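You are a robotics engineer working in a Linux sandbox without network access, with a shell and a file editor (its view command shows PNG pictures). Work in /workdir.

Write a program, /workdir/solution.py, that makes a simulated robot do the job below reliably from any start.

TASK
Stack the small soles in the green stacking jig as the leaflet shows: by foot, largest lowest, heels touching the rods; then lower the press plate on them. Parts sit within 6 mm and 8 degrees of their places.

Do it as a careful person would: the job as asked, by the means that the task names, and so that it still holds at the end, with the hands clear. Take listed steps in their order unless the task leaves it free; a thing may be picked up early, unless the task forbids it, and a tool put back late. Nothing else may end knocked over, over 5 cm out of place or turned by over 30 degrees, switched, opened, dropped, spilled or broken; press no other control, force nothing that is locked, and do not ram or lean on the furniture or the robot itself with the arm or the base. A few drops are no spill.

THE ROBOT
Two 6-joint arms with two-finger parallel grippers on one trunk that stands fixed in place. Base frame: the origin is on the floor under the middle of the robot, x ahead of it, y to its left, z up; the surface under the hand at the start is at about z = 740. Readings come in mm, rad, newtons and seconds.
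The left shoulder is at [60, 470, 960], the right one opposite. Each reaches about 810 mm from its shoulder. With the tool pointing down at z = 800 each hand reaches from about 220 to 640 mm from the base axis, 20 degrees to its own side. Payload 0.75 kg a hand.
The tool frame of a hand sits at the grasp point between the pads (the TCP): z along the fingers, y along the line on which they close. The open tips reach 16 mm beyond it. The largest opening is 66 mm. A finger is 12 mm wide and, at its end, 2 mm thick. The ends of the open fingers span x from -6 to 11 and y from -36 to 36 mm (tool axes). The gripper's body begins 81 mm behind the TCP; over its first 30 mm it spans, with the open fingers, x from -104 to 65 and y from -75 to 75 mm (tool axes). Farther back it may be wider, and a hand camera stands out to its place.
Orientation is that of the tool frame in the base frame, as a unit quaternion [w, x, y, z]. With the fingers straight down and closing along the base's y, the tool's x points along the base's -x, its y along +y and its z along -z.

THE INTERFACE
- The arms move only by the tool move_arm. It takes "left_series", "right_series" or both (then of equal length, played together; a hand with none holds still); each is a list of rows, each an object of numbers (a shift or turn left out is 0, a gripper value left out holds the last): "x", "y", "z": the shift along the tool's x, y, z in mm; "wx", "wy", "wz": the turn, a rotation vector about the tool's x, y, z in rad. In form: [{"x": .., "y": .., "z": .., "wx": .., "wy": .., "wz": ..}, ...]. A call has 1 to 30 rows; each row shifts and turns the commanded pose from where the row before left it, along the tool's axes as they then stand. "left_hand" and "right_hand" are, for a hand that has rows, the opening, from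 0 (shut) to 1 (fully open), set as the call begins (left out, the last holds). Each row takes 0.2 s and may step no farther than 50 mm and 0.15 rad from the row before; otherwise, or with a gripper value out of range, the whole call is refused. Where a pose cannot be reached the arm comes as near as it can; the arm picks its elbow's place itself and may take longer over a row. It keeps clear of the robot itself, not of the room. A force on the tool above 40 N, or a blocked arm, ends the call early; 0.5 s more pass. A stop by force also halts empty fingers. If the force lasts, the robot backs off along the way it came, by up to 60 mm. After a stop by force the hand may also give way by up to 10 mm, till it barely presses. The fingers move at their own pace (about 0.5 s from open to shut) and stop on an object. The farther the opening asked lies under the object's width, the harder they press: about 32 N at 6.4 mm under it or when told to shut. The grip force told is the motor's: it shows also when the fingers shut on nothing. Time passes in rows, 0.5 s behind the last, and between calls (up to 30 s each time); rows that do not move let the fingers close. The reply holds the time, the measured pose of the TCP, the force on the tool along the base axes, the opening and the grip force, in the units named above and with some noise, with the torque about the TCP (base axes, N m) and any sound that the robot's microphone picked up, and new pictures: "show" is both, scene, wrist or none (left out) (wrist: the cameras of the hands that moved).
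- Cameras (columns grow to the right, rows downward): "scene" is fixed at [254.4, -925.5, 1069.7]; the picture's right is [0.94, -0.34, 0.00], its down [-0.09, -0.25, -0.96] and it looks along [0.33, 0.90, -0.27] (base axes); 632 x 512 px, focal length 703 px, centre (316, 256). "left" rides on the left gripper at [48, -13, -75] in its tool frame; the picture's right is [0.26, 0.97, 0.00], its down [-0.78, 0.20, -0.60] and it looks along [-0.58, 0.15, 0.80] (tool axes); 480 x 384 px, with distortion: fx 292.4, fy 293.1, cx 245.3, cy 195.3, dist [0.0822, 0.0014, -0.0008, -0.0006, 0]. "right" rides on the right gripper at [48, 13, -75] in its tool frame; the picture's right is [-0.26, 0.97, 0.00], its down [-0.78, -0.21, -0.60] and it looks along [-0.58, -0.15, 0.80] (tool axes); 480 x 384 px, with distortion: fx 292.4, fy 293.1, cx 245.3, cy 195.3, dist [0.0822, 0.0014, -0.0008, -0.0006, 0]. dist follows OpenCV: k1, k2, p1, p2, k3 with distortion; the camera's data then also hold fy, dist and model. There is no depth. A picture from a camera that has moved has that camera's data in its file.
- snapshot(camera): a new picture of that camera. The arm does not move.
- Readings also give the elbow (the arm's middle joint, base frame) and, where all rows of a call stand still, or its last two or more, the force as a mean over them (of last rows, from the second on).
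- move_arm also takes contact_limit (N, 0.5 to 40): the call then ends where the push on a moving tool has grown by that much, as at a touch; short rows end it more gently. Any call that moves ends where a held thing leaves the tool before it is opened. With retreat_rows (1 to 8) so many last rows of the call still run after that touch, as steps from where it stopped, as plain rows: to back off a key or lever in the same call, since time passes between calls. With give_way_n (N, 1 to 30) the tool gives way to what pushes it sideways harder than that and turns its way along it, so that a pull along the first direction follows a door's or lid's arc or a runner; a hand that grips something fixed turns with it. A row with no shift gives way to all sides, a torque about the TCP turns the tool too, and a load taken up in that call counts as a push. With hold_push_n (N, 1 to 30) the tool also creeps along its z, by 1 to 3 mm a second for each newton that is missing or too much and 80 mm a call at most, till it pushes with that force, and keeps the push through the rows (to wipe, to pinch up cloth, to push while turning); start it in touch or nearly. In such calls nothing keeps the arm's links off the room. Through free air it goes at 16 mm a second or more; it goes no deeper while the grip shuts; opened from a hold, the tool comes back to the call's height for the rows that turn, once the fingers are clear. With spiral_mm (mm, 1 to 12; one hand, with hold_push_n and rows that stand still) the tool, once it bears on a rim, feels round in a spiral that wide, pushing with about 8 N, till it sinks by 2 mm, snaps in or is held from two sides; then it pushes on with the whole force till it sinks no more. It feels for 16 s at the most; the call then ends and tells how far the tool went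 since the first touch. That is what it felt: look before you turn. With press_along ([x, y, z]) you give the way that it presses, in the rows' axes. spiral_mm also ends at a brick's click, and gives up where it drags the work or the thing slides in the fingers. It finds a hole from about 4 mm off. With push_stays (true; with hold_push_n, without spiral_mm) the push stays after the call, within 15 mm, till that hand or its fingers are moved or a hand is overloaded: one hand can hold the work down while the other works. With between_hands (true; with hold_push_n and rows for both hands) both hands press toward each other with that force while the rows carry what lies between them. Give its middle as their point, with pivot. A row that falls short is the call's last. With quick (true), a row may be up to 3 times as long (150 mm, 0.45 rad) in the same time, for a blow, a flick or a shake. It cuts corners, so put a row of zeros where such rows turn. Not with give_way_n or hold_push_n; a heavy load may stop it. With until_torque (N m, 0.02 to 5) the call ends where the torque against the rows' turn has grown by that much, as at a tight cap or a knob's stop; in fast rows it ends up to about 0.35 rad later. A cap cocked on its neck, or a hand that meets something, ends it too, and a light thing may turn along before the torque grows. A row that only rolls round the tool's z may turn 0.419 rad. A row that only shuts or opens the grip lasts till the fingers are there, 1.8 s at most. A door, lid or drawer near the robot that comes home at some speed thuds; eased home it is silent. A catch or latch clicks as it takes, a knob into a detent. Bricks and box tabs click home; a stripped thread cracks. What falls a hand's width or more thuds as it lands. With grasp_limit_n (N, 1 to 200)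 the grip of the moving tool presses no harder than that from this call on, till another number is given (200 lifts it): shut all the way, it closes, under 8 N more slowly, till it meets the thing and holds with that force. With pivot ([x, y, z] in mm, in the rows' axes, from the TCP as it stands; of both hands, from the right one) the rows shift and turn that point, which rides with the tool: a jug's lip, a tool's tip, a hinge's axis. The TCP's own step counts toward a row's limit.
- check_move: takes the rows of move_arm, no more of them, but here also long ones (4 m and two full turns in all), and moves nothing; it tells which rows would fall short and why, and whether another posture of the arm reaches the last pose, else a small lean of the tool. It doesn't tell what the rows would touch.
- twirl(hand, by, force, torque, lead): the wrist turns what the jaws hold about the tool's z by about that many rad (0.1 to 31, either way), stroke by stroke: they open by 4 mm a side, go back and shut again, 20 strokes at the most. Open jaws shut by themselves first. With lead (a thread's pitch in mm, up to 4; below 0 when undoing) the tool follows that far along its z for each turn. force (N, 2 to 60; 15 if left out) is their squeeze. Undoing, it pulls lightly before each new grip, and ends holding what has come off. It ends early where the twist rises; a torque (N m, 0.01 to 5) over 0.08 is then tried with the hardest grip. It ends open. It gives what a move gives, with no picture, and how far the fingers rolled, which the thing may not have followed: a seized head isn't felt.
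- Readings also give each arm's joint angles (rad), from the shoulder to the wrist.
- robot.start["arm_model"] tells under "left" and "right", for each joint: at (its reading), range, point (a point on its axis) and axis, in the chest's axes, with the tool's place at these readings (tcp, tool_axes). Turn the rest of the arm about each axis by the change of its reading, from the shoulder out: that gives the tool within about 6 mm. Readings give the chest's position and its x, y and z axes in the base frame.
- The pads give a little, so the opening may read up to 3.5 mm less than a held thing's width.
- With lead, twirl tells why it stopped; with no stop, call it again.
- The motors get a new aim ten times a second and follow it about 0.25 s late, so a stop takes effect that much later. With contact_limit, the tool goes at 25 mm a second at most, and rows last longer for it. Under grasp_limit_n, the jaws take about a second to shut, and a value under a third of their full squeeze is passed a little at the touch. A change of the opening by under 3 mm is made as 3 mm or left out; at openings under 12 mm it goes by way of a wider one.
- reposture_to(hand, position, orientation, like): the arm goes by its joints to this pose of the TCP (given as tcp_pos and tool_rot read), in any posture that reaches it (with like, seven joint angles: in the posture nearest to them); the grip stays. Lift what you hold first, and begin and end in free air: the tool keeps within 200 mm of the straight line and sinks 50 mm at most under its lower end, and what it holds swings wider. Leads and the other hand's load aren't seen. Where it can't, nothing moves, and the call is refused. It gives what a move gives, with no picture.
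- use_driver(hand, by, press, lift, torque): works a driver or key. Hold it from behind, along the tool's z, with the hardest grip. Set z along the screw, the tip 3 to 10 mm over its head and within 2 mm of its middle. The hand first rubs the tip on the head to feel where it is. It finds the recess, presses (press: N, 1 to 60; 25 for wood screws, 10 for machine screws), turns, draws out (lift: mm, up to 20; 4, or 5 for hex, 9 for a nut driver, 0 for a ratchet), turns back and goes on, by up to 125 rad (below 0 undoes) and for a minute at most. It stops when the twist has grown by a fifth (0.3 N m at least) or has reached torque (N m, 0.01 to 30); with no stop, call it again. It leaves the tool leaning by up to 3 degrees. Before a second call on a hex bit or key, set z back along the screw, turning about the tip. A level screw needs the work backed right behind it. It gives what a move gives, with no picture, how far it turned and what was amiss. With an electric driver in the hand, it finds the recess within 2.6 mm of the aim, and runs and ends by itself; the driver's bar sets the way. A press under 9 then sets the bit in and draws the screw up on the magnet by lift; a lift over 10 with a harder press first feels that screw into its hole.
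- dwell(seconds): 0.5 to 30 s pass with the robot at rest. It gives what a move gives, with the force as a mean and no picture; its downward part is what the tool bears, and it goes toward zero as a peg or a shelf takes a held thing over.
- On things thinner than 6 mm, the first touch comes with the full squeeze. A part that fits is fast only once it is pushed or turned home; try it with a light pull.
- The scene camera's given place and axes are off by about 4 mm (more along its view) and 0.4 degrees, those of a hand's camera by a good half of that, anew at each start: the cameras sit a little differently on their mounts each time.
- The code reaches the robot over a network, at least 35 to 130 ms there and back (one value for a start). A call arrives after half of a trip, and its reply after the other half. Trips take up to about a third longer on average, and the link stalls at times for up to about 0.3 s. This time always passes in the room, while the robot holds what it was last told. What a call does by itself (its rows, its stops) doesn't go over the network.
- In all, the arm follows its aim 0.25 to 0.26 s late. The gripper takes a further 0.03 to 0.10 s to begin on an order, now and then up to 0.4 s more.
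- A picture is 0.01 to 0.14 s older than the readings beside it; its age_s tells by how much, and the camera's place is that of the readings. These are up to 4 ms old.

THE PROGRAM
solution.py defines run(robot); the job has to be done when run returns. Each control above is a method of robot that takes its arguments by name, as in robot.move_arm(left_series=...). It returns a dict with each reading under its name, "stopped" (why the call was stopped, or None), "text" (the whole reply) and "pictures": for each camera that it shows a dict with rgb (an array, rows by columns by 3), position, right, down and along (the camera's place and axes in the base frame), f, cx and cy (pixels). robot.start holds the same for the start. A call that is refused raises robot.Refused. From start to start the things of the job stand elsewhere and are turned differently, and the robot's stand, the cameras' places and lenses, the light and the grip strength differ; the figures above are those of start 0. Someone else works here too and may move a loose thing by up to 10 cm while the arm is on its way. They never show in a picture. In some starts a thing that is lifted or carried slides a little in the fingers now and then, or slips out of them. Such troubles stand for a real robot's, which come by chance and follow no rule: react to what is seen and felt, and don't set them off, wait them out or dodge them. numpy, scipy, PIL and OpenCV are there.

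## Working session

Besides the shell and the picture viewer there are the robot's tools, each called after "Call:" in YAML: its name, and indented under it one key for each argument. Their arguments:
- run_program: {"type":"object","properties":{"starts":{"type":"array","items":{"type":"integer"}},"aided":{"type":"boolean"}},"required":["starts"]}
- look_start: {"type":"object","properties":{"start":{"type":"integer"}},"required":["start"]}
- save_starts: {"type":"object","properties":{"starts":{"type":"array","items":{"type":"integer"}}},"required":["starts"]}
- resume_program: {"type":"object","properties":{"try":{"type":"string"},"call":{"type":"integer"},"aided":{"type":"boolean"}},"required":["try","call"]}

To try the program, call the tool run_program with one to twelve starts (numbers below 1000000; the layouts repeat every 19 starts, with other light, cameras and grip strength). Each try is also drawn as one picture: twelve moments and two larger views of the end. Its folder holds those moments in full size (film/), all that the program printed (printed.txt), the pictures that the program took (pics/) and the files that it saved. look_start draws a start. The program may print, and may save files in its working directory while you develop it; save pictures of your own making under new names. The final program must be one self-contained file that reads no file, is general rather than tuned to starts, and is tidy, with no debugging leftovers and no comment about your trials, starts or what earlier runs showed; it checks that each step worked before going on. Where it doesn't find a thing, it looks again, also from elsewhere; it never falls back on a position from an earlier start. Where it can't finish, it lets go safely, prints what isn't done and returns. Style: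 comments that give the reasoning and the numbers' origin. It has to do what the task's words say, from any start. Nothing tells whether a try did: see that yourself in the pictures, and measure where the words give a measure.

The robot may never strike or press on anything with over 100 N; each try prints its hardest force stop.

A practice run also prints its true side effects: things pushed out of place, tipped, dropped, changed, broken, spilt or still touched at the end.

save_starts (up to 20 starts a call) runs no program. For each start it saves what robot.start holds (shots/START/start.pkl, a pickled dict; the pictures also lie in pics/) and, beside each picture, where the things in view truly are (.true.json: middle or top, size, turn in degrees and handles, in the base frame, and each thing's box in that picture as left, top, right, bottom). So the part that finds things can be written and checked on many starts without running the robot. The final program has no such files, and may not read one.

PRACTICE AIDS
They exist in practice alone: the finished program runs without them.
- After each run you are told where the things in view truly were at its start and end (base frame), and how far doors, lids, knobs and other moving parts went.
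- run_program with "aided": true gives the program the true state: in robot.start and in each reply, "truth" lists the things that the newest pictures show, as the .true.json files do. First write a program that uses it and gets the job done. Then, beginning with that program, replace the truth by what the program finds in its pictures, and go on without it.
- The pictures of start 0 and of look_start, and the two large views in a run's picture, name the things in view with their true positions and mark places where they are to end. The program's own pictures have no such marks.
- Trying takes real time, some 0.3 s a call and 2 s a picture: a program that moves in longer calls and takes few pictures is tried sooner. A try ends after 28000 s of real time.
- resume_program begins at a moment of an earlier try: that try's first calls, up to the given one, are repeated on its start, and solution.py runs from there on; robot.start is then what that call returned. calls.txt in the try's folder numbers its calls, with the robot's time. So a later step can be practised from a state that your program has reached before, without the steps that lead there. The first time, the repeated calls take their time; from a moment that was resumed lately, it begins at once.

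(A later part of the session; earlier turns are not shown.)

```bash
cd /workdir && cat src/d_arm.py src/e_plan.py
```

```text
# ---------------------------------------------------------------- arms

# Link lengths, shoulder places and joint ranges (less a margin) from robot.start["arm_model"].
UPPER_ARM, FOREARM, HAND = 305.9, 300.0, 199.7
ELBOW_OFFSET = 0.196          # the elbow's reading when the arm is straight
JOINT_LOW = np.array([-2.9, -1.6, 0, -2.9, 0.3, -2.97])
JOINT_HIGH = np.array([2.9, 1.19, 2.8, 2.9, 2.13, 2.97])
REACH = 593.0                 # shoulder to wrist; a straight arm (606) cannot be steered
WRIST_TO_TOOL = np.array([[0.0, 0, 1], [0, 1, 0], [-1, 0, 0]])
ROW_KEYS = ("x", "y", "z", "wx", "wy", "wz")
# The angle by which friction holds an unloaded joint back, measured by moving each to and fro.
FRICTION = np.array([2.4, 2.2, 5, 1.6, 4, 2.5]) * 1e-3
# Sigmas of what the calibration finds: the base's turn and shift, the offsets of joints 2 to 6,
# and the camera's tilt and shift on its mount (the task gives 2 to 6 degrees and about 2 mm).
ERROR_SPREAD = np.array([0.6 * DEG, 0.6 * DEG, 6 * DEG, 30, 30, 5] + [0.7 * DEG] * 2 + [3 * DEG] * 3
                        + [0.25 * DEG] * 2 + [2.0] * 3)
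AROUND_TCP = np.array([[40.0, 0, 10], [-40, 0, 10]])


class Trouble(Exception):
    """A step went wrong; the robot looks again and goes on from what it finds."""


class Arm:
    """One arm. Poses are true ones in the jig's frame unless they are called read or command."""

    def __init__(self, robot, side):
        self.robot, self.side = robot, side
        self.sign = 1 if side == "left" else -1
        self.shoulder = np.array([60.0, 470 * self.sign, 960])
        self.reply = robot.start
        self.restart()
        model = robot.start["arm_model"][side]
        at_start = pose(nearest_rotation(np.transpose(model["tool_axes"])), self.command[:3, 3])
        self.lens = View(robot.start["pictures"][side])
        self.mount = inv(at_start) @ self.lens.read
        self.lens.pose = np.eye(4)
        self.lens.hide_fingers(inv(self.mount), WIDEST)
        self.base = np.eye(4)
        self.errors = np.zeros(len(ERROR_SPREAD))
        self.sightings = []

    # -- kinematics, in the base frame and with the right arm's signs for both

    def forward(self, q):
        turret = rot(q[0] * Z)
        forearm = turret @ rot((q[1] + q[2] - np.pi / 2) * Y)
        hand = forearm @ rot(q[3] * X) @ rot(q[4] * Y) @ rot(q[5] * X)
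        upper = turret @ rot((q[1] + ELBOW_OFFSET) * Y)
        return pose(hand @ WRIST_TO_TOOL,
                    self.shoulder + UPPER_ARM * upper[:, 2] + FOREARM * forearm[:, 0] + HAND * hand[:, 0])

    def inverse(self, tools):
        """Joint angles (elbow up) for one pose or many; out of reach, the elbow is straight."""
        wrist = tools[..., :3, 3] - HAND * tools[..., :3, 2] - self.shoulder
        stretch = np.linalg.norm(wrist, axis=-1)
        bend = np.arccos(np.clip((stretch ** 2 - UPPER_ARM ** 2 - FOREARM ** 2) / (2 * UPPER_ARM * FOREARM), -1, 1))
        lift = np.arcsin(wrist[..., 2] / stretch) + np.arctan2(FOREARM * np.sin(bend), UPPER_ARM + FOREARM * np.cos(bend))
        heading, dip = np.arctan2(wrist[..., 1], wrist[..., 0]), bend - lift
        along = np.stack([np.cos(heading) * np.cos(dip), np.sin(heading) * np.cos(dip), -np.sin(dip)], -1)
        aside = np.stack([-np.sin(heading), np.cos(heading), 0 * dip], -1)
        m = np.stack([along, aside, np.cross(along, aside)], -2) @ tools[..., :3, :3] @ WRIST_TO_TOOL.T
        return np.stack([heading, np.pi / 2 - lift - ELBOW_OFFSET, bend + ELBOW_OFFSET,
                         np.arctan2(m[..., 1, 0], -m[..., 2, 0]), np.arccos(np.clip(m[..., 0, 0], -1, 1)),
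                         np.arctan2(m[..., 0, 1], m[..., 0, 2])], -1)

    # -- calibration

    def base_pose(self, errors):
        about = pose(position=self.shoulder)
        return self.base @ about @ twist(errors[:6]) @ inv(about)

    def true_pose(self, q, errors):
        return self.base_pose(errors) @ self.forward(q + np.r_[0, errors[6:11]])

    def camera_mount(self, errors):
        return twist(np.r_[errors[11:13], 0, errors[13:]]) @ self.mount

    def calibrate(self, view, camera, information):
        """Adds one measured camera pose and refits the arm's errors to all of them."""
        # The model itself is good to about 0.3 mm and 0.05 degrees; no view may count for more.
        floor = np.diag([0.05 * DEG] * 3 + [0.3] * 3) ** 2
        covariance = np.linalg.inv(information + np.diag([1.0] * 3 + [1e-6] * 3)) + floor
        self.sightings.append((view.joints, inv(camera), np.linalg.cholesky(np.linalg.inv(covariance)).T))

        def misses(scaled):
            errors = scaled * ERROR_SPREAD
            mount = self.camera_mount(errors)
            return np.concatenate([scaled] + [weight @ untwist(seen @ self.true_pose(q, errors) @ mount)
                                              for q, seen, weight in self.sightings])

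        best = least_squares(misses, self.errors / ERROR_SPREAD, loss="soft_l1", f_scale=2, max_nfev=8)
        self.errors = best.x * ERROR_SPREAD
        self.place(view)

    # -- reach

    def joints_for(self, tools):
        """The readings at which the tool truly is at these poses."""
        return self.inverse(inv(self.base_pose(self.errors)) @ tools) - np.r_[0, self.errors[6:11]]

    def to_shoulder(self, tools):
        return apply(self.base_pose(self.errors), self.shoulder) - tools[..., :3, 3] + HAND * tools[..., :3, 2]

    def stretch(self, tools):
        """The wrist's distance from the shoulder: the true one or the read one, whichever is more."""
        bend = np.maximum(self.joints_for(tools)[..., 2] - ELBOW_OFFSET, 0)
        return np.maximum(np.linalg.norm(self.to_shoulder(tools), axis=-1),
                          np.sqrt(UPPER_ARM ** 2 + FOREARM ** 2 + 2 * UPPER_ARM * FOREARM * np.cos(bend)))

    def reaches(self, tools, slack=0):
        q, give = self.joints_for(tools), 0.005 * slack
        return (self.stretch(tools) <= REACH + slack) & np.all((q > JOINT_LOW - give) & (q < JOINT_HIGH + give), -1)

    def leaned(self, tool):
        """The pose, leant about its TCP toward the shoulder as far as it takes to reach it."""
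        for _ in range(40):
            if self.stretch(tool) <= REACH + 3:
                break
            axis = unit(np.cross(self.to_shoulder(tool), tool[:3, 2]))
            tool = pose(rot(0.7 * DEG * axis) @ tool[:3, :3], tool[:3, 3])
        return tool

    # -- readings

    def read(self):
        w, *xyz = self.reply[self.side + "_tool_rot"]
        turn = 2 * np.arctan2(np.linalg.norm(xyz), w) * unit(np.array(xyz))
        return pose(rot(turn), self.reply[self.side + "_tcp_pos"])

    def tool(self):
        return self.true_pose(self.inverse(self.read()), self.errors)

    def opening(self):
        return self.reply[self.side + "_opening"]

    def place(self, view):
        view.tool = self.true_pose(view.joints, self.errors)
        view.pose = view.tool @ self.camera_mount(self.errors)

    def view_of(self, picture):
        view = View(picture)
        view.joints = self.inverse(view.read @ inv(self.mount))
        self.place(view)
        view.hide_fingers(view.tool, self.opening())
        return view

    def look(self):
        return self.view_of(self.robot.snapshot(camera=self.side)["pictures"][self.side])

    # -- motion

    def restart(self):
        """Rows are relative, and where the robot's own aim lies after a stop is not told.

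        So the command is counted from the reading, and `trim` learns the difference again.
        """
        self.command, self.heading = self.read(), np.zeros(6)
        self.trim = self.command @ inv(self.led(self.inverse(self.command)))

    def led(self, q):
        """The pose to command so that the joints come to rest at q, moving the way they do.

        Shoulder and elbow sag by 43 and 28 mrad per metre of lever, and their friction grows by
        about half of that. A tenth of the friction is left out, so as not to overshoot.
        """
        forearm = FOREARM * np.sin(q[1] + q[2])
        sag = np.array([0, 43e-6 * (1.1 * UPPER_ARM * np.sin(q[1] + ELBOW_OFFSET) + forearm), 28e-6 * forearm, 0, 0, 0])
        return self.forward(q - sag + 0.9 * self.heading * (FRICTION + (0, 0.55, 0.4, 0, 0, 0) * np.abs(sag)))

    def steps(self, start, end, pace):
        """Poses from start to end. The wrist, whose reach is a ball, keeps to a straight line
        over the table and the TCP's height changes evenly; the joints choose the way round."""
        qa, qb = self.joints_for(start), self.joints_for(end)
        wrists = [p[:3, 3] - HAND * p[:3, 2] for p in (start, end)]
        turn = max(abs(qb[5] - qb[0] - qa[5] + qa[0]), np.linalg.norm(rotvec(inv(start) @ end)))
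        count = int(max(np.linalg.norm(end[:3, 3] - start[:3, 3]), 280 * turn) / pace) + 1
        poses = []
        for t in np.arange(1, count) / count:
            rotation = self.true_pose(qa + t * (qb - qa), self.errors)[:3, :3]
            position = (1 - t) * wrists[0] + t * wrists[1] + HAND * rotation[:, 2]
            position[2] = (1 - t) * start[2, 3] + t * end[2, 3]
            poses.append(self.leaned(pose(rotation, position)))
        return poses + [end]

    def play(self, commands, **options):
        """Plays commanded poses, each in one row if a row may be that long."""
        poses = [self.command]
        for command in commands:
            start, row = poses[-1], untwist(inv(poses[-1]) @ command)
            count = int(max(np.linalg.norm(row[:3]) / 0.148, np.linalg.norm(row[3:]) / 49)) + 1
            poses += [start @ twist(row * k / count) for k in range(1, count)] + [command]
        for first in range(0, len(poses) - 1, 30):
            part = poses[first:first + 31]
            rows = [dict(zip(ROW_KEYS, map(float, np.roll(untwist(inv(a) @ b), 3)))) for a, b in zip(part, part[1:])]
            self.reply = self.robot.move_arm(**{self.side + "_series": rows}, **options)
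            self.command = part[-1]
            if self.reply["stopped"]:
                self.restart()
                raise Trouble(f"the {self.side} arm stopped: {self.reply['stopped']}")

    def move(self, *targets, pace=30, touching=False):
        """Moves through the targets.

        In free air, what is still missing at the end goes into the trim for the moves that follow.
        """
        at, joints, commands = self.tool(), self.inverse(self.read()), []
        for target in targets:
            for at in self.steps(at, target, pace):
                q = self.joints_for(at)
                turning = np.abs(q - joints) > 0.0015
                self.heading = np.where(turning, np.sign(q - joints), self.heading)
                joints = np.where(turning, q, joints)
                commands.append(self.trim @ self.led(q))
        self.play(commands + commands[-1:])
        miss = untwist(inv(self.read()) @ self.forward(q))
        if np.linalg.norm(miss[3:]) > 25:
            self.restart()
            raise Trouble(f"the {self.side} arm did not get where it was sent")
        if not touching:
            self.trim = self.trim @ self.read() @ twist(0.8 * miss) @ inv(self.read())

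    def miss(self, target, points=AROUND_TCP):
        """How far those points of the hand are from where the target has them; height counts half."""
        return np.linalg.norm((apply(self.tool(), points) - apply(target, points)) * [1, 1, 0.5], axis=1).max()

    def settle(self, target, tolerance, points=AROUND_TCP, tries=5):
        for _ in range(tries):
            if self.miss(target, points) <= tolerance:
                return
            self.move(target, pace=15)

    def grip(self, opening):
        # Six rows and the half second after them cover the fingers' delay and their travel.
        self.play([self.command] * 6, **{self.side + "_hand": float(opening / WIDEST)})


# ---------------------------------------------------------------- planning

# What stands fast: the rods' skins, the jig's upper edge and, 30 mm behind the jig, the leaflet,
# which leans back by half its height.
FIXTURES = np.concatenate(
    [rod + ROD_RADIUS * circle(6) + z * Z for rod in RODS for z in np.linspace(2, ROD_TOP, 13)]
    + [[[x, y, 0] for x in np.linspace(-1, 1, 15) * JIG_HALF[0] for y in (-JIG_HALF[1], JIG_HALF[1])],
       [[x, y, 0] for x in (-JIG_HALF[0], JIG_HALF[0]) for y in np.linspace(-1, 1, 15) * JIG_HALF[1]],
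       [[135 + up / 2, y, TABLE + up] for up in range(10, 271, 20) for y in range(-260, 261, 20)]])
FLOOR = 2.0                   # nothing that is not modelled (boards, the plate's block) is higher
# Where a part is put down to change hands or grip: on the table between the jig and the robot.
SHELF = np.array([[-232.0, -165], [-116, 165]])
RELAYS = [flat_pose(x, y, TABLE, yaw * DEG) for x in (-192, -174, -156) for y in range(-75, 76, 15)
          for yaw in range(0, 360, 15)]


def box_distance(*beyond):
    """Distance to a box from how far a point lies beyond each pair of its faces; below 0 inside."""
    beyond = np.stack(beyond)
    return np.linalg.norm(np.maximum(beyond, 0), axis=0) + np.minimum(beyond.max(0), 0)


def in_frames(frames, points):
    return (points - frames[..., None, :3, 3]) @ frames[..., :3, :3]


def hand_clearance(arm, tools, opening, obstacles):
    """The least distance from the hand to the obstacle points, for each pose. The hand's shape
    is the task's figures, refined from pictures that one hand took of the other."""
    tcps = np.reshape(tools, (-1, 4, 4))[:, :3, 3]
    near = np.all((obstacles > tcps.min(0) - (200, 200, 50)) & (obstacles < tcps.max(0) + 200), axis=1)
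    x, y, z = np.moveaxis(in_frames(tools, np.r_[obstacles[near], [1e4 * Z]]).astype(np.float32), -1, 0)
    flare, wide = np.clip((TIP - z) / 61, 0, 1), np.abs(y)
    half = 1 + 11 * flare
    fingers = box_distance(np.abs(x) - 6 - 20 * flare, np.abs(wide - np.reshape(opening, (-1, 1)) / 2 - half) - half,
                           np.abs(z + 30) - 46)
    rails = box_distance(np.abs(x + 1.5) - 23.5, wide - 76, np.abs(z + 90) - 15)
    body = box_distance(np.abs(x + 15) - 55, wide - 45, np.abs(z + 180) - 72)
    camera = box_distance(np.abs(x - 44) - 22, np.abs(y + 13 * arm.sign) - 14, np.abs(z + 90) - 22)
    # The housing opposite the camera is tilted by 25 degrees.
    across, out = 0.906 * (x + 82.5) - 0.423 * (z + 104.6), 0.423 * (x + 82.5) + 0.906 * (z + 104.6)
    housing = box_distance(np.abs(across) - 23, wide - 24, np.abs(out + 20) - 22)
    return np.minimum.reduce([fingers, rails, body, camera, housing]).min(-1)


def load_clearance(thing, poses, obstacles):
    local = np.abs(in_frames(poses, obstacles) - thing.half * Z) - thing.half
    lowest = (poses[:, None, 2, :3] * thing.outline).sum(-1).min(1) + poses[:, 2, 3]
    return np.minimum(box_distance(*np.moveaxis(local, -1, 0)).min(-1), lowest - FLOOR)


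def route(arm, start, goal, obstacles, load=None, held=None):
    """Waypoints from start to goal: up, across and down, as low as there is room.

    A load that slips then has little way to fall. `held` is the load's pose in the tool's frame.
    """
    travel = goal[:3, 3] - start[:3, 3]
    aside = unit(np.cross(Z, travel))
    low = max(start[2, 3], goal[2, 3], 60)
    options = [(rise, swerve) for rise in (0, 15, 35, 60, 90, 130, 170) for swerve in (0, 70, -70, 140, -140, 200, -200)]
    best = (-np.inf, None)
    for rise, swerve in sorted(options, key=lambda option: 4 * option[0] + abs(option[1]) * (1 if load else 9)):
        stops = [arm.leaned(shifted(end, (low + rise - end[2, 3]) * Z)) for end in (start, goal)]
        if swerve:
            between = arm.steps(*stops, 20)
            stops.insert(1, arm.leaned(shifted(between[(len(between) - 1) // 2], swerve * aside)))
        tools = np.array(stops[:1] + [tool for a, b in zip(stops, stops[1:]) for tool in arm.steps(a, b, 15)])
        if not arm.reaches(tools, slack=5).all():
            continue
        room = hand_clearance(arm, tools, arm.opening(), obstacles).min()
        if load:
            room = min(room, load_clearance(load, tools @ held, obstacles).min())
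        # A long move is followed within some 8 mm, and the arm hangs 11 mm lower on its way up.
        if room >= 14:
            return stops + [goal]
        best = max(best, (room, stops + [goal]), key=lambda found: found[0])
    if best[0] < 5:
        raise Trouble(f"the {arm.side} arm has no free way")
    return best[1]


def viewpoint(arm, points, distance, obstacles, avoid=()):
    """The tool pose that shows these points best; it differs from those at the joint angles in `avoid`."""
    middle, mount = points.mean(0), arm.camera_mount(arm.errors)
    axis = unit(np.cross(Z, apply(arm.base, arm.shoulder) - middle))
    tools = []
    for lean in (0, 12, 24, 36):
        for yaw in range(0, 360, 20):
            rotation = rot(lean * DEG * axis) @ rot(yaw * DEG * Z) @ DOWN
            # The free part of the picture: ahead of the fingers and between them.
            for ahead in (0.18, 0.35, 0.6):
                ray = rotation @ unit(np.array([-ahead, -mount[1, 3] / distance, 1]))
                tools.append(pose(rotation, middle - distance * ray - rotation @ mount[:3, 3]))
    tools = np.array(tools)
    tools = tools[arm.reaches(tools) & (tools[:, 2, 3] > 50)]
    if len(tools):
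        tools = tools[hand_clearance(arm, tools, WIDEST, obstacles) > 25]
    if not len(tools):
        raise Trouble(f"the {arm.side} arm finds no place to look from")
    cameras, joints = tools @ mount, arm.joints_for(tools)
    seen = arm.lens.sees(arm.lens.project(in_frames(cameras, points))).mean(1)
    slant = np.arccos(unit(cameras[:, :3, 3] - middle)[:, 2]) / DEG
    cost = -100 * seen + (slant / 9) ** 2 + 4 * np.abs(joints - arm.joints_for(arm.tool())).max(1)
    for earlier in avoid:
        cost += 40 * np.exp(-np.sum(((joints - earlier) / (0.3, 0.3, 0.6, 0.3, 0.3, 1)) ** 2, axis=1))
    return tools[cost.argmin()]


def rolled(thing, spot, roll):
    """The thing at that spot, rolled about its length so that it stands on one edge."""
    middle = pose(position=thing.half * Z)
    return shifted(spot, 0.85 * thing.half[1] * abs(np.sin(roll)) * Z) @ middle @ pose(rot(roll * X)) @ inv(middle)


def rate(arm, thing, grasps, spot, obstacles=None, taking=False):
    """For each grasp, the cost of having the thing at that spot, and the roll that this takes.

    A sole can only be leant freely about the line on which the fingers close. Where that does not
    bring it within reach, the hand also rolls a little, and the sole drops flat as it is let go.
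    """
    in_hand = np.array([grasp.tool for grasp in grasps])
    costs, rolls, tools = np.full(len(grasps), np.inf), np.zeros(len(grasps)), spot @ in_hand
    for roll in thing.rolls:
        trial = rolled(thing, spot, roll * DEG) @ in_hand
        cost = (roll / (1.5 if taking else 3)) ** 2 + np.maximum((arm.stretch(trial) - 575) / 10, 0) ** 2
        better = arm.reaches(trial) & (cost < costs)
        costs[better], rolls[better], tools[better] = cost[better], roll * DEG, trial[better]
    live = np.flatnonzero(np.isfinite(costs))
    if obstacles is not None and len(live):
        beside = obstacles[apply(inv(spot), obstacles)[:, 2] > 4]
        openings = np.array([grasps[k].opening for k in live])
        room = np.min([hand_clearance(arm, pose(position=shift) @ tools[live], openings, beside)
                       for shift in ((-2, 0, -2), (3, 0, 15), (8, 0, 35), (8, 0, 60))], axis=0)
        costs[live] += np.where(room > 0.5, np.maximum(9 - room, 0) ** 2 / 3, np.inf)
    return costs, rolls


def free_relays(thing, obstacles):
    for spot in RELAYS:
        outline = apply(spot, thing.outline)[:, :2]
        if np.all((outline >= SHELF[0]) & (outline <= SHELF[1])):
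            room = box_distance(*(np.abs(apply(inv(spot), obstacles)) - thing.half).T[:2]).min()
            if room > 8:
                yield spot, max(25 - room, 0) / 4 + max(np.abs(outline[:, 1]).max() - 110, 0) / 6


def plan(thing, arms, obstacles, aside=False):
    """The next carry for a thing: arm, grasp, roll at the pick, and where to put it.

    Straight to its place if one grasp serves for both ends; else to the table, turned so that the
    better arm can take it on from there. With `aside` it is only cleared out of the way.
    """
    own = np.array([grasp.cost for grasp in thing.grasps])
    picks = {arm: rate(arm, thing, thing.grasps, thing.pose, obstacles, taking=True) for arm in arms}
    first = {arm: own + picks[arm][0] for arm in arms}
    last = {arm: own + rate(arm, thing, thing.grasps, thing.goal, obstacles)[0] for arm in arms}

    def cheapest(costs):
        arm = min(arms, key=lambda arm: costs[arm].min())
        return costs[arm].min(), arm, costs[arm].argmin()

    def by_way_of(spot, near):
        there = {arm: rate(arm, thing, thing.grasps, spot, near)[0] for arm in arms}
        cost, arm, index = cheapest({arm: first[arm] + there[arm] for arm in arms})
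        onward = cheapest({arm: last[arm] + there[arm] for arm in arms})[0]
        return cost + (0 if aside else min(onward, 200)), arm, index

    best = (*cheapest({arm: first[arm] + last[arm] - own for arm in arms}), thing.goal)
    if aside or best[0] > 15:
        # Reach alone is quick to judge; only the most promising spots are checked for room.
        spots = sorted(free_relays(thing, obstacles), key=lambda found: by_way_of(found[0], None)[0] + found[1])
        options = [] if aside else [best]
        for spot, crowding in spots[:8]:
            cost, arm, index = by_way_of(spot, obstacles)
            options.append((cost + crowding + 12, arm, index, spot))
        best = min(options, key=lambda option: option[0], default=(np.inf,) * 4)
    cost, arm, index, spot = best
    if not np.isfinite(cost):
        raise Trouble(f"no grasp serves for the {thing.name}")
    return arm, thing.grasps[index], picks[arm][1][index], spot
```

```bash
cd /workdir && cat src/f_job.py; cat dev/harness.py; cat dev/sum.py
```

```text
# ---------------------------------------------------------------- the job

# Places to look at, the likeliest first: the boards beside the jig, the table before it, then all round.
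SURVEY = [(x, side * y) for x, y in ((0, 230), (-130, 270), (0, 380), (-170, 70), (0, 50), (-150, 430),
                                     (130, 350), (0, 520), (-150, 560), (150, 500)) for side in (1, -1)]


class Job:
    def __init__(self, robot):
        self.robot = robot
        self.arms = [Arm(robot, side) for side in ("left", "right")]
        self.soles = [Sole(colour, foot) for colour in SIZES for foot in (1, -1)]
        self.plate = Plate()
        self.things = self.soles + [self.plate]
        self.out = list(self.arms)    # the arms that are not parked
        self.hints = []               # places where something showed that needs a closer look
        self.load = self.held = None  # the thing in the hand, and its pose in the tool's frame

    # -- getting about

    def obstacles(self, but=None):
        return np.concatenate([FIXTURES] + [apply(thing.pose, thing.body) for thing in self.things
                                            if thing.pose is not None and thing is not but])

    def park(self, arm):
        rest = arm.base @ pose(DOWN, (280, 420 * arm.sign, 1020))
        arm.move(*route(arm, arm.tool(), rest, self.obstacles()), pace=45)
        self.out.remove(arm)

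    def travel(self, arm, goal):
        """Only one arm is out at a time."""
        for other in [other for other in self.out if other is not arm]:
            self.park(other)
        self.out = [arm]
        arm.move(*route(arm, arm.tool(), goal, self.obstacles(self.load), self.load, self.held),
                 pace=25 if self.load else 40)

    def look_at(self, points, distance, arm=None, avoid=()):
        """Looks with the arm that is out, unless the other one is much nearer."""
        if arm is None:
            arm = min(self.arms, key=lambda arm: np.linalg.norm(apply(arm.base, arm.shoulder) - points.mean(0))
                      - 150 * (arm in self.out))
        if arm.opening() < WIDEST - 4:
            arm.grip(WIDEST)
        self.travel(arm, viewpoint(arm, points, distance, self.obstacles(), avoid))
        return arm.look()

    # -- the jig and the arms' errors

    def find_jig(self):
        def pictures():
            yield View(self.robot.start["pictures"]["scene"])
            for arm in self.arms:
                yield arm.view_of(self.robot.start["pictures"][arm.side])
            for arm in self.arms:
                for y, yaw in ((250, 0), (100, -45), (250, 45)):
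                    arm.move(pose(rot(yaw * arm.sign * DEG * Z) @ DOWN, (330, y * arm.sign, 1050)))
                    yield arm.look()
                arm.move(pose(DOWN, (280, 420 * arm.sign, 1050)))

        for view in pictures():
            rough = spot_jig(view, JIG_HEIGHT, (450, 0), (250, 350), np.arange(0, 360, 4) * DEG)
            fit = Fit(match_lines, [view], rough, (0.05, 0.05, 0.1, 20, 20, 10), (10, 8, 6, 4, 3, 2, 2))
            if fit.share > 0.65 and fit.count > 70:
                for arm in self.arms:
                    arm.base = inv(flat_pose(*fit.pose[:2, 3], JIG_HEIGHT, yaw_of(fit.pose)))
                return
        raise Trouble("the jig is not to be seen")

    def calibrate(self, arm):
        """Each picture of the jig's print tells where the camera truly is. Six from different
        postures bring the hand from some 15 mm and 5 degrees to under 1 mm and 0.1 degrees."""
        postures = []
        for distance in (330, 290, 250) * 4:
            view = self.look_at(LINE_POINTS[::6], distance, arm, postures)
            postures.append(view.joints)
            rough = spot_jig(view, 0, (0, 0), (60, 60), np.arange(-10, 11, 2) * DEG)
            fit = Fit(match_lines, [view], rough, [0.1] * 3 + [20] * 3, (10, 8, 6, 4, 3, 2, 2), pivot=view.pose)
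            if fit.share > 0.7 and fit.count > 100:
                arm.calibrate(view, inv(fit.pose) @ view.pose, fit.information)
            if len(arm.sightings) == 6:
                return
        raise Trouble(f"the {arm.side} hand's camera does not show the jig clearly")

    # -- finding the parts

    def note(self, view):
        """Takes in the parts that a picture shows where none was known to be."""
        def known(thing, pixel):
            if thing.pose is None:
                return False
            mark = apply(thing.pose, thing.mark)
            return np.linalg.norm(view.on_plane(pixel, mark[2])[0] - mark) < DOT_RADIUS

        for colour, pixel in spot_dots(view):
            pair = [sole for sole in self.soles if sole.colour == colour]
            if any(known(sole, pixel) for sole in pair):
                continue
            (other, _), (fit, sole) = sorted(((search(sole, view, pixel), sole) for sole in pair),
                                             key=lambda found: found[0].score)
            if fit.share < 0.7 or not lies_plausibly(sole, fit.pose):
                continue
            # The feet differ by the bend of the toe, so most of the outline has to show.
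            if fit.score > max(70, other.score + 20):
                sole.pose, sole.stacked = fit.pose, False
            else:
                self.hints.append(apply(fit.pose, sole.edge[::4]))
        for pixel in spot_knobs(view):
            if not known(self.plate, pixel):
                fit = search(self.plate, view, pixel)
                if fit.share > 0.8 and fit.count > 90 and lies_plausibly(self.plate, fit.pose):
                    self.plate.pose, self.plate.stacked = fit.pose, False
                elif fit.share > 0.8 and fit.count > 30:
                    self.hints.append(apply(fit.pose, self.plate.edge[::3]))

    def survey(self, wanted):
        """Looks round until all these things are found."""
        def missing():
            return [thing for thing in wanted if thing.pose is None]

        places = list(SURVEY)
        while missing() and places:
            # Of the likeliest places left, one on the side of the arm that is out saves a change of arms.
            place = max(places[:5], key=lambda place: self.out[0].sign * place[1] > 0)
            places.remove(place)
            self.hints = []
            try:
                self.note(self.look_at((*place, 10) + 110 * circle(16), 330))
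                for hint in self.hints[:3]:
                    if missing():
                        self.note(self.look_at(hint, 230))
            except Trouble as trouble:
                print(trouble)
        return not missing()

    def track(self, thing, view, close):
        fit = refit(thing, view, thing.pose, CLOSE_UP if close else SEEN_BEFORE)
        if not close:
            fit = levelled(thing, view, fit)
        if fit.share > 0.7 and fit.count > 25:
            thing.pose = fit.pose
            return True
        return False

    def inspect(self, thing):
        """Measures where a thing lies now, and seeks it if it is gone."""
        for _ in range(3):
            if thing.pose is None and not self.survey([thing]):
                break
            view = self.look_at(apply(thing.pose, thing.edge[::3]), 210)
            self.note(view)
            if self.track(thing, view, close=False):
                return
            thing.pose = None
        raise Trouble(f"the {thing.name} is not to be found")

    # -- handling

    def pick(self, arm, thing, grasp, roll):
        def target(above):
            return arm.leaned(shifted(rolled(thing, thing.pose, roll) @ grasp.tool, above * Z))

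        self.travel(arm, target(60))
        arm.grip(grasp.opening)
        for _ in range(2):
            if not self.track(thing, arm.look(), close=True):
                raise Trouble(f"the {thing.name} is no longer where it was")
            arm.move(target(24), pace=15)
            arm.settle(target(24), 1.5)
        arm.move(target(0), pace=10)
        arm.settle(target(0), 2, tries=2)
        self.load, self.held, self.release = thing, inv(grasp.tool), grasp.opening
        arm.grip(0)
        if not thing.pinch(self.held, arm.opening()):
            raise Trouble(f"the fingers did not close on the {thing.name}")
        arm.move(target(45), pace=12)

    def regard(self, arm):
        """Measures how the load sits in the hand."""
        view = arm.look()
        fit = find_in_hand(self.load, view, self.held, arm.opening())
        if fit.share > 0.7:
            self.held = inv(view.tool) @ fit.pose
        return fit.share > 0.7

    def rating(self, arm, spot):
        grasp = Grasp(inv(self.held), self.release - 16, 0)
        cost, roll = rate(arm, self.load, [grasp], spot, self.obstacles(self.load))
        return cost[0], rolled(self.load, spot, roll[0]) @ grasp.tool

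    def aim(self, arm, spot, look=True):
        """The tool's pose that has the load at that spot."""
        if look and not self.regard(arm):
            raise Trouble(f"the {self.load.name} does not show well in the hand")
        cost, tool = self.rating(arm, spot)
        if not np.isfinite(cost):
            raise Trouble(f"the {self.load.name} cannot be put there as it is held")
        return tool

    def let_go(self, arm, spot, away):
        arm.grip(self.release)
        self.load.pose, self.load.squash, self.load = spot, 1.0, None
        tool = arm.tool()
        arm.move(*(arm.leaned(shifted(tool, away * step + up * Z)) for step, up in ((3, 15), (8, 35), (8, 60))), pace=15)

    def lay(self, arm, spot):
        self.travel(arm, arm.leaned(shifted(self.aim(arm, spot, look=False), 30 * Z)))
        self.regard(arm)
        target = self.aim(arm, spot, look=False)
        arm.move(shifted(target, 10 * Z), pace=12)
        arm.move(shifted(target, -2 * Z), pace=6, touching=True)
        self.let_go(arm, spot, 0 * X)

    def stack(self, arm):
        spot = self.load.goal
        self.travel(arm, arm.leaned(shifted(self.aim(arm, spot, look=False), 25 * X + 25 * Z)))
        for attempt in range(4):
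            near = arm.leaned(shifted(self.aim(arm, spot), -3 * X + 7 * Z))
            if arm.miss(near) < 2.5:
                break
            arm.move(near, pace=10)
            arm.settle(near, 1.5)
        arm.move(shifted(near, -8 * Z), pace=4, touching=True)
        self.let_go(arm, spot, X)

    def thread(self, arm):
        spot = self.plate.goal
        rise = ROD_TOP - spot[2, 3]
        self.travel(arm, arm.leaned(shifted(self.aim(arm, spot, look=False), (rise + 25) * Z)))
        arm.move(shifted(self.aim(arm, spot), (rise + 6) * Z), pace=10)
        target = self.aim(arm, spot)
        arm.settle(shifted(target, (rise + 6) * Z), 1.0, apply(self.held, Plate.HOLES), tries=8)
        arm.move(shifted(target, (rise - 8) * Z), pace=3, touching=True)
        self.regard(arm)
        arm.move(shifted(target, -2 * Z), pace=4, touching=True)
        self.regard(arm)
        self.let_go(arm, spot, 0 * X)

    def deliver(self, arm, spot):
        """Takes the load to that spot or, if it does not sit well enough for that, to the table."""
        if not self.regard(arm) or not np.isfinite(self.rating(arm, spot)[0]):
            spots = list(free_relays(self.load, self.obstacles(self.load))) + [(self.load.pose, 10)]
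            spot = min(spots, key=lambda found: self.rating(arm, found[0])[0] + found[1])[0]
        if spot is not self.load.goal:
            self.lay(arm, spot)
        elif self.load is self.plate:
            self.thread(arm)
        else:
            self.stack(arm)

    def recover(self):
        """Finds out whether the load is still there, and lifts the hand clear."""
        arm = self.out[0]
        if self.load:
            arm.grip(0)
            if not self.load.pinch(self.held, arm.opening()):
                self.load.pose, self.load.squash, self.load = None, 1.0, None
                arm.grip(self.release)
        if arm.tool()[2, 3] < 140:
            arm.move(arm.leaned(shifted(arm.tool(), 50 * Z)), pace=15)

    def seated(self, thing):
        off = inv(thing.goal) @ thing.pose
        return np.linalg.norm(off[:2, 3]) < 3 and abs(off[2, 3]) < 5 and abs(yaw_of(off)) < 3 * DEG and tilt_of(off) < 4 * DEG

    def advance(self, thing):
        """One step toward having the thing in its place."""
        if not self.load:
            self.inspect(thing)
            if self.seated(thing):
                thing.stacked = True
                return
            arm, grasp, roll, self.spot = plan(thing, self.arms, self.obstacles(thing))
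            self.pick(arm, thing, grasp, roll)
        self.deliver(self.out[0], self.spot)

    def prepare(self):
        self.find_jig()
        for arm in self.arms:
            self.calibrate(arm)
        self.survey(self.things)

    def work(self):
        troubles = 0
        for _ in range(45):
            todo = [thing for thing in self.things if not thing.stacked]
            if not todo or troubles > 5:
                break
            try:
                self.advance(todo[0])
            except Trouble as trouble:
                print(trouble)
                troubles += 1
                self.recover()
        for arm in list(self.out):
            self.park(arm)


def run(robot):
    job = Job(robot)
    job.prepare()
    job.work()


# ======== development harness (never part of the final file)
import pickle, sys, time, traceback
LOG = []; _views = []; _truth = {}
class _Spy:
    def __init__(s, robot): s._r = robot; s.n = 0; s.start = robot.start; s.Refused = robot.Refused; s.t = 0; s.keep(robot.start)
    def keep(s, r):
        s.truth = {t['name']: t for t in (r.get('truth') or [])}; _truth.update(s.truth); s.t = r.get('time_s', s.t)
    def __getattr__(s, k):
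        f = getattr(s._r, k)
        def g(**kw):
            r = f(**kw); s.n += 1; s.keep(r)
            if k != 'snapshot':
                side = 'left' if 'left_series' in kw else 'right'
                LOG.append(dict(k='call', n=s.n, t=s.t, name=k, side=side, stopped=r.get('stopped'), force=r.get(side + '_force'), opening=r.get(side + '_opening'), text=r['text'] if r.get('stopped') or 'thud' in r['text'] or 'sound' in r['text'].lower() else None))
            return r
        return g
def _say(*a):
    with open('trace.txt', 'a') as f: print('%3d %5.0f' % (SPY.n, SPY.t), *a, file=f)
def _p(p): return 'None' if p is None else '(%.1f %.1f %.1f y%.1f r%.1f p%.1f)' % (*p[:3, 3], yaw_of(p) / DEG, np.arcsin(p[2, 1]) / DEG, -np.arcsin(p[2, 0]) / DEG)
def _tr(thing):
    t = SPY.truth.get(thing.name); j = _truth.get('stacking jig')
    if not t or not j: return ''
    c = np.array(t['centre']) - np.r_[j['centre'][:2], 754]
    return 'true(%.0f %.0f %.1f y%.0f t%s)' % (c[0], c[1], c[2] - (17 if isinstance(thing, Plate) else 9.5), wrap((t['yaw'] - j['yaw']) * DEG) / DEG, t.get('tilt'))
_view_of = Arm.view_of
def view_of(s, picture):
    v = _view_of(s, picture); v.id = len(_views); v.n = SPY.n
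    _views.append(dict(png=cv2.imencode('.png', v.rgb)[1], focal=v.focal, centre=v.centre, dist=v.dist, pose=v.pose, tool=v.tool, joints=v.joints, side=s.side, opening=s.opening(), mount=s.camera_mount(s.errors), n=SPY.n, truth=SPY.truth, read=v.read))
    return v
Arm.view_of = view_of
def _logfit(who, thing, view, start, f):
    name = thing.name if thing else 'jig'
    LOG.append(dict(k='fit', who=who, name=name, view=getattr(view, 'id', None), start=start, pose=f.pose, share=f.share, count=f.count, score=f.score))
    if who != 'search' or f.share > .6: _say('   fit', who, name, 'v%s' % getattr(view, 'id', None), 'n%d s%.2f sc%.0f' % (f.count, f.share, f.score), _p(f.pose), 'd' + _p(inv(start) @ f.pose), _tr(thing) if thing else '')
_fit = Fit.__init__
def fit_init(s, match, views, start, *a, **k):
    _fit(s, match, views, start, *a, **k)
    if match is match_lines: _logfit(sys._getframe(1).f_code.co_name, None, views[-1], start, s)
Fit.__init__ = fit_init
_refit, _levelled, _search = refit, levelled, search
def refit(thing, view, start, *a):
    f = _refit(thing, view, start, *a); who = sys._getframe(1).f_code.co_name
    if who not in ('levelled', 'fit_from'): _logfit(who, thing, view, start, f)
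    return f
def levelled(thing, view, fit):
    f = _levelled(thing, view, fit); who = sys._getframe(1).f_code.co_name
    if who != 'search' and f is not fit: _logfit('level', thing, view, fit.pose, f)
    return f
def search(thing, view, *a):
    f = _search(thing, view, *a); _logfit('search', thing, view, f.pose, f); return f
_fih = find_in_hand
def find_in_hand(thing, view, held, *a):
    f = _fih(thing, view, held, *a); _logfit('regard', thing, view, view.tool @ held, f); return f
_jinit = Job.__init__
def jinit(s, r):
    global JOB
    JOB = s; _jinit(s, r)
Job.__init__ = jinit
STATES = {}
def _state():
    j = JOB; ix = lambda t: None if t is None else j.things.index(t); spot = getattr(j, 'spot', None)
    STATES[SPY.n] = dict(arms=[{k: getattr(a, k) for k in ('base', 'errors', 'command', 'trim', 'heading', 'reply')} for a in j.arms],
        things=[{k: getattr(t, k) for k in ('pose', 'stacked', 'squash') if hasattr(t, k)} for t in j.things], out=[j.arms.index(a) for a in j.out],
        load=ix(j.load), held=j.held, release=getattr(j, 'release', None), spot='goal' if any(spot is t.goal for t in j.things) else spot)
    for a in STATES[SPY.n]['arms']: a['reply'] = {k: v for k, v in a['reply'].items() if k not in ('pictures', 'text', 'truth')}
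def _restore(robot, name, call):
    L = pickle.load(open('/workdir/runs/%s/log.pkl' % name, 'rb')); st = L['states'][max(k for k in L['states'] if k <= call)]
    robot.start = L['start']; robot.n = call; robot.keep(L['start']); j = Job(robot)
    for a, d in zip(j.arms, st['arms']): a.__dict__.update(d)
    for t, d in zip(j.things, st['things']): t.__dict__.update(d)
    j.out = [j.arms[k] for k in st['out']]; j.load = None if st['load'] is None else j.things[st['load']]; j.held = st['held']; j.release = st['release']
    j.spot = (j.load.goal if j.load else None) if isinstance(st['spot'], str) else st['spot']
    return j
_play = Arm.play
def play(s, commands, **k):
    before = s.read()
    try: _play(s, commands, **k)
    finally: LOG.append(dict(k='play', n=SPY.n, side=s.side, before=before, commands=np.array(commands), read=s.read(), options=k, opening=s.opening(), force=s.reply[s.side + '_force'], heading=s.heading.copy())); _state()
Arm.play = play
_move = Arm.move
def move(s, *targets, **k):
    try: _move(s, *targets, **k)
    finally:
        m = s.tool(); T = targets[-1]; _state()
        LOG.append(dict(k='move', n=SPY.n, side=s.side, target=T, tool=m, who=sys._getframe(1).f_code.co_name, trim=s.trim, heading=s.heading))
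        _say('      mv', s.side[0], sys._getframe(1).f_code.co_name, np.round(T[:3, 3]), 'miss', np.round(m[:3, 3] - T[:3, 3], 1), np.round(rotvec(m @ inv(T)) / DEG, 1), 'F', s.reply[s.side + '_force'], 'o', s.opening(), 'st%.0f' % s.stretch(T))
Arm.move = move
_plan = plan
def plan(thing, *a, **k):
    arm, g, roll, spot = r = _plan(thing, *a, **k); z = g.tool[:3, 2]
    _say('PLAN', thing.name, arm.side, 'F' if g.tool[0, 0] > 0 else 'U', 'x%.0f lean%.0f/%.0f roll%.0f' % ((g.tool[:3, 3] + 16 * z)[0], np.arctan2(z[0], -z[2]) / DEG, np.arctan2(z[1], -z[2]) / DEG, roll / DEG), 'goal' if spot is thing.goal else 'relay' + _p(spot))
    return r
_tinit = Trouble.__init__
def tinit(s, *a): _tinit(s, *a); _say('TROUBLE', *a)
Trouble.__init__ = tinit
_run = run
def run(robot):
    global SPY
    np.set_printoptions(precision=1, suppress=True, linewidth=170)
    SPY = _Spy(robot); t0 = time.time()
    try: (EXPERIMENT if 'EXPERIMENT' in globals() else _run)(SPY)
    except BaseException: print(traceback.format_exc()[-900:])
    finally:
        pickle.dump(dict(log=LOG, views=_views, states=STATES, start=dict(SPY.start)), open('log.pkl', 'wb')); print('calls', SPY.n, 'sim', round(SPY.t), 'real', round(time.time() - t0))
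#!/usr/bin/env python3
# short summary of runs: plans, troubles, slides, final errors against the truth
import sys,re,pickle,numpy as np
G={'green':-1.3,'red':-8.8,'blue':-16.6,'yellow':-24.9}
for run in sys.argv[1:]:
    out=[]; last={}; mv=[]
    for l in open(f'/workdir/runs/{run}/trace.txt'):
        w=l.split()
        if w[2]=='PLAN': out.append('%s%s:%s%s%s'%(w[3][0],w[4][0].upper(),re.search(r' (left|right) [FU] ',l).group(1)[0],re.search(r'lean(\S+)',l).group(1).replace('/0','').replace('/-0',''),'' if 'goal' in l else '>'))
        if w[2]=='TROUBLE': out.append('[%s %s]'%(w[0],' '.join(w[3:])[:70]))
        if w[2]=='fit' and w[3]=='regard':
            d=[float(x) for x in re.findall(r'-?\d+\.\d',l.split(' d(')[1].split(')')[0])]
            if max(map(abs,d[:3]))>5 or max(map(abs,d[3:]))>7: out.append('{%s slide %s}'%(w[0],' '.join('%.0f'%x for x in d)))
    print(run,' '.join(out))
```

```bash
cd /workdir && python3 dev/sum.py 016_start1 016_start0 016_start10 016_start11 | cut -c1-1500; ls runs/016_start1; cat runs/016_start1/printed.txt | tail -20
```

```text
016_start1 gL:r0> gL:l0 gR:l20 {120 slide 2 -0 -1 2 -0 -15} {124 slide 20 1 -0 2 0 1} gR:r5 rL:r10> [160 the red-dot left sole is no longer where it was] rL:r10> {173 slide 8 0 3 -1 0 -1} rL:l0 rR:l20 {218 slide 7 0 -4 4 1 -4} {220 slide 6 -1 3 -5 0 5} bL:l-10 bR:l30 {270 slide 9 -0 4 -0 -1 -1} [285 the left arm stopped: stopped in row 2 (left hand): the force on the t] [299 the left arm stopped: stopped in row 2 (left hand): the force on the t] [315 the left arm stopped: stopped in row 2 (left hand): the force on the t] [329 the left arm stopped: stopped in row 2 (left hand): the force on the t] [343 the left arm stopped: stopped in row 3 (left hand): the force on the t]
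016_start0 gL:r0> gL:l20 {95 slide 20 -1 1 -3 1 -1} gL:l20 {113 slide 19 -0 3 -1 0 -1} gL:l20 {133 slide 12 1 -1 1 2 -0} gL:l20 {151 slide 20 -0 2 -1 0 -1} gL:l20 {171 slide 22 -1 2 -2 1 -1} gL:l20 {191 slide 19 -0 3 -1 0 -2} gL:l20 {209 slide 11 0 -2 2 2 1} gL:l20 {227 slide 7 0 -3 3 1 2} gL:l20 {245 slide 21 1 4 1 -0 -2} gL:l20 {267 slide 20 -0 1 -1 -0 -2} gL:l20 {285 slide 20 -0 4 -1 1 -1} gL:l20 {309 slide 11 -0 -2 -1 0 2} gL:l20 {328 slide 15 0 1 2 0 -1} gL:l20 {346 slide 20 0 0 0 -0 -0} gL:l20 {367 slide 12 -0 3 -2 -0 -1} gL:l20 {385 slide 19 -0 1 -1 0 -1} gL:l20 {405 slide 14 0 -3 -1 1 0} gL:l20 {426 slide 19 -0 3 -1 -0 -1} gL:l20 {449 slide 20 0 6 0 -1 -3} gL:l20 {469 slide 21 0 0 1 -0 -1} gL:l20 {487 slide 19 0 -1 0 0 -0} gL:l20 {506 slide 18 -0 -1 0 -0 0} gL:l20 {529 slide 20 -0 3 -2 1 -0} gL:l20 {548 slide 9 0 -2 2 2 1} gL:l20 {570 slide 19 -1 1 -3 1 0} gL:l20 {589 slide 20 -0 -1 -1 0 -1} gL:l20 {610 slide 22 -0 2 -1 1 -1} gL:l20 {630 slide 21 -0 2 -1 0 -1} gL:l20 {649 slide 20 -0 1 -1 -0 -2} gL:l20 {669 slide 19 0 1 1 -0 -1} gL:l20 {690 slide 18 -0 -0 -2 0 -0} gL:l20 {708 slide 19 0 2 1 0 -0} gL:l20 {730 slide 12 0 -3 2 -0 0} gL:l20 {750 slide 19 1 2 2 -0 -2} gL:l20 {768 slide 20 0 0 1 -0 -1} gL:l20 {789 slide 20 -0 4 -1 2 -1} gL:l20 {807 slide 18 1 2 1 2 -0} gL:l20 {828 slide 19 0 5 -0 1 -0} gL:l20 {848 slide 20 -0 1 -1 0 -2} gL:l20 {866 slide 19 -0 4 -1 0 -2} gL:l20 {886 slide 13 0 1 -1 2 -0} gL:l20 {905 slide 20 0 3 1 -1 -2} gL:l20 {924 slide 19 0 3 0 -0 -2} gL
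016_start10 gL:r10> {59 slide 6 1 2 0 1 -0} gL:l0 {82 slide -13 0 -5 0 1 -8} gL:l0 gR:l20 {122 slide 18 -1 2 -2 1 0} {124 slide -15 -1 -9 1 0 -16} gR:l20 {140 slide 18 -1 5 -1 0 -0} gR:l20 {161 slide 20 -1 4 -0 -0 -3} gR:l20 {181 slide 18 -1 -0 -2 1 0} gR:l20 {201 slide -0 -1 -2 -2 0 -10} {203 slide 13 -1 3 -1 0 1} gR:l20 {221 slide 18 -1 2 -1 0 0} gR:l20 {240 slide 19 -1 3 -1 0 0} gR:l20 {261 slide -1 -2 -6 -1 -0 -18} {263 slide 12 -1 -0 -3 1 1} gR:l20 {280 slide 19 -1 3 -0 -0 -2} gR:l20 {301 slide 13 -1 -0 1 0 1} gR:l20 {322 slide -0 -1 -4 0 0 -18} {324 slide 20 -1 3 -1 0 -3} gR:l20 {345 slide 19 -0 3 2 -1 -2} gR:l20 {366 slide 18 -0 0 2 0 0} gR:l20 {386 slide 19 -1 4 -0 0 -0} gR:l20 {408 slide 5 -1 -6 1 -0 -10} {410 slide 18 -0 2 2 -0 -1} gR:l20 {427 slide 19 -0 7 1 -0 -2} gR:l20 {448 slide 19 -0 2 -0 -0 -3} gR:l20 {470 slide 19 -1 3 -0 0 0} gR:l20 {488 slide 6 -1 -2 1 0 -8} {490 slide 3 -1 -1 1 0 -8} gR:l20 {509 slide 11 -1 -0 -3 1 -2} gR:l20 {530 slide 9 -0 -12 -1 1 3} {532 slide 19 -1 4 -1 0 0} gR:l20 {549 slide 4 -1 -4 1 -0 -11} {551 slide 20 -0 7 1 -1 -2} gR:l20 {568 slide 14 -1 2 0 0 0} gR:l20 {588 slide 21 -1 4 -0 0 0} gR:l20 {606 slide 19 -1 4 -1 -0 -2} gR:l20 {627 slide 12 -1 3 0 0 0} gR:l20 {647 slide 11 -1 -4 0 1 -9} {649 slide 6 -1 -7 0 -0 -10} gR:l20 {667 slide 7 -1 -4 0 1 -12} {669 slide 8 -0 -4 0 1 -11} gR:l20 {686 slide 6 -1 -5 0 1 -12} {688 slide 5 -1 -6 0 0 -12} gR:l20 {706 slide 18 -0 2 3 -0 0} gR:l20 {730 slide 4 -1 -6 0 0 -15} {732 slide 20 -0 -1 0 -1 
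016_start11 gL:r0> gL:l0 gR:l20 {108 slide 3 -1 -6 2 -0 -20} {110 slide 5 -0 -4 -0 -0 -12} gR:r10 rL:r40 [162 the right arm did not get where it was sent] [164 the right arm did not get where it was sent]
calls.txt
film
film.png
log.pkl
pics
printed.txt
solution.py
trace.txt
the red-dot left sole is no longer where it was
the left arm stopped: stopped in row 2 (left hand): the force on the tool passed its limit at 40 N (the readings are from after the stop); the commanded pose is now the measured one
the left arm stopped: stopped in row 2 (left hand): the force on the tool passed its limit at 40 N (the readings are from after the stop); the commanded pose is now the measured one
the left arm stopped: stopped in row 2 (left hand): the force on the tool passed its limit at 40 N (the readings are from after the stop); the commanded pose is now the measured one
the left arm stopped: stopped in row 2 (left hand): the force on the tool passed its limit at 40 N (the readings are from after the stop); the commanded pose is now the measured one
the left arm stopped: stopped in row 3 (left hand): the force on the tool passed its limit at 40 N (the readings are from after the stop); the commanded pose is now the measured one
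calls 347 sim 569 real 321
```

```bash
cd /workdir && grep -n "PLAN\|TROUBLE" runs/016_start1/trace.txt | cut -c1-200
```

```text
75: 68   132 PLAN green-dot left sole right F x-22 lean0/0 roll0 relay(-192.0 -15.0 -14.0 y75.0 r0.0 p-0.0)
92: 86   163 PLAN green-dot left sole left F x-22 lean0/0 roll0 goal
116:110   204 PLAN green-dot right sole left F x-7 lean20/0 roll0 goal
133:130   241 PLAN green-dot right sole right F x-22 lean5/0 roll0 goal
158:155   284 PLAN red-dot left sole right F x-20 lean10/0 roll0 relay(-192.0 -30.0 -14.0 y75.0 r0.0 p-0.0)
163:160   292 TROUBLE the red-dot left sole is no longer where it was
170:163   295 PLAN red-dot left sole right F x-20 lean10/0 roll0 relay(-192.0 -30.0 -14.0 y75.0 r0.0 p-0.0)
187:183   331 PLAN red-dot left sole left F x-20 lean0/0 roll0 goal
208:205   371 PLAN red-dot right sole left F x-6 lean20/0 roll0 goal
237:234   409 PLAN blue-dot left sole left F x-18 lean-10/0 roll0 goal
260:258   444 PLAN blue-dot right sole left F x-18 lean30/0 roll0 goal
282:285   496 TROUBLE the left arm stopped: stopped in row 2 (left hand): the force on the tool passed its limit at 40 N (the readings are from after the stop); the commanded pose is now the measured 
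296:299   511 TROUBLE the left arm stopped: stopped in row 2 (left hand): the force on the tool passed its limit at 40 N (the readings are from after the stop); the commanded pose is now the measured 
312:315   527 TROUBLE the left arm stopped: stopped in row 2 (left hand): the force on the tool passed its limit at 40 N (the readings are from after the stop); the commanded pose is now the measured 
326:329   541 TROUBLE the left arm stopped: stopped in row 2 (left hand): the force on the tool passed its limit at 40 N (the readings are from after the stop); the commanded pose is now the measured 
340:343   556 TROUBLE the left arm stopped: stopped in row 3 (left hand): the force on the tool passed its limit at 40 N (the readings are from after the stop); the commanded pose is now the measured 
```

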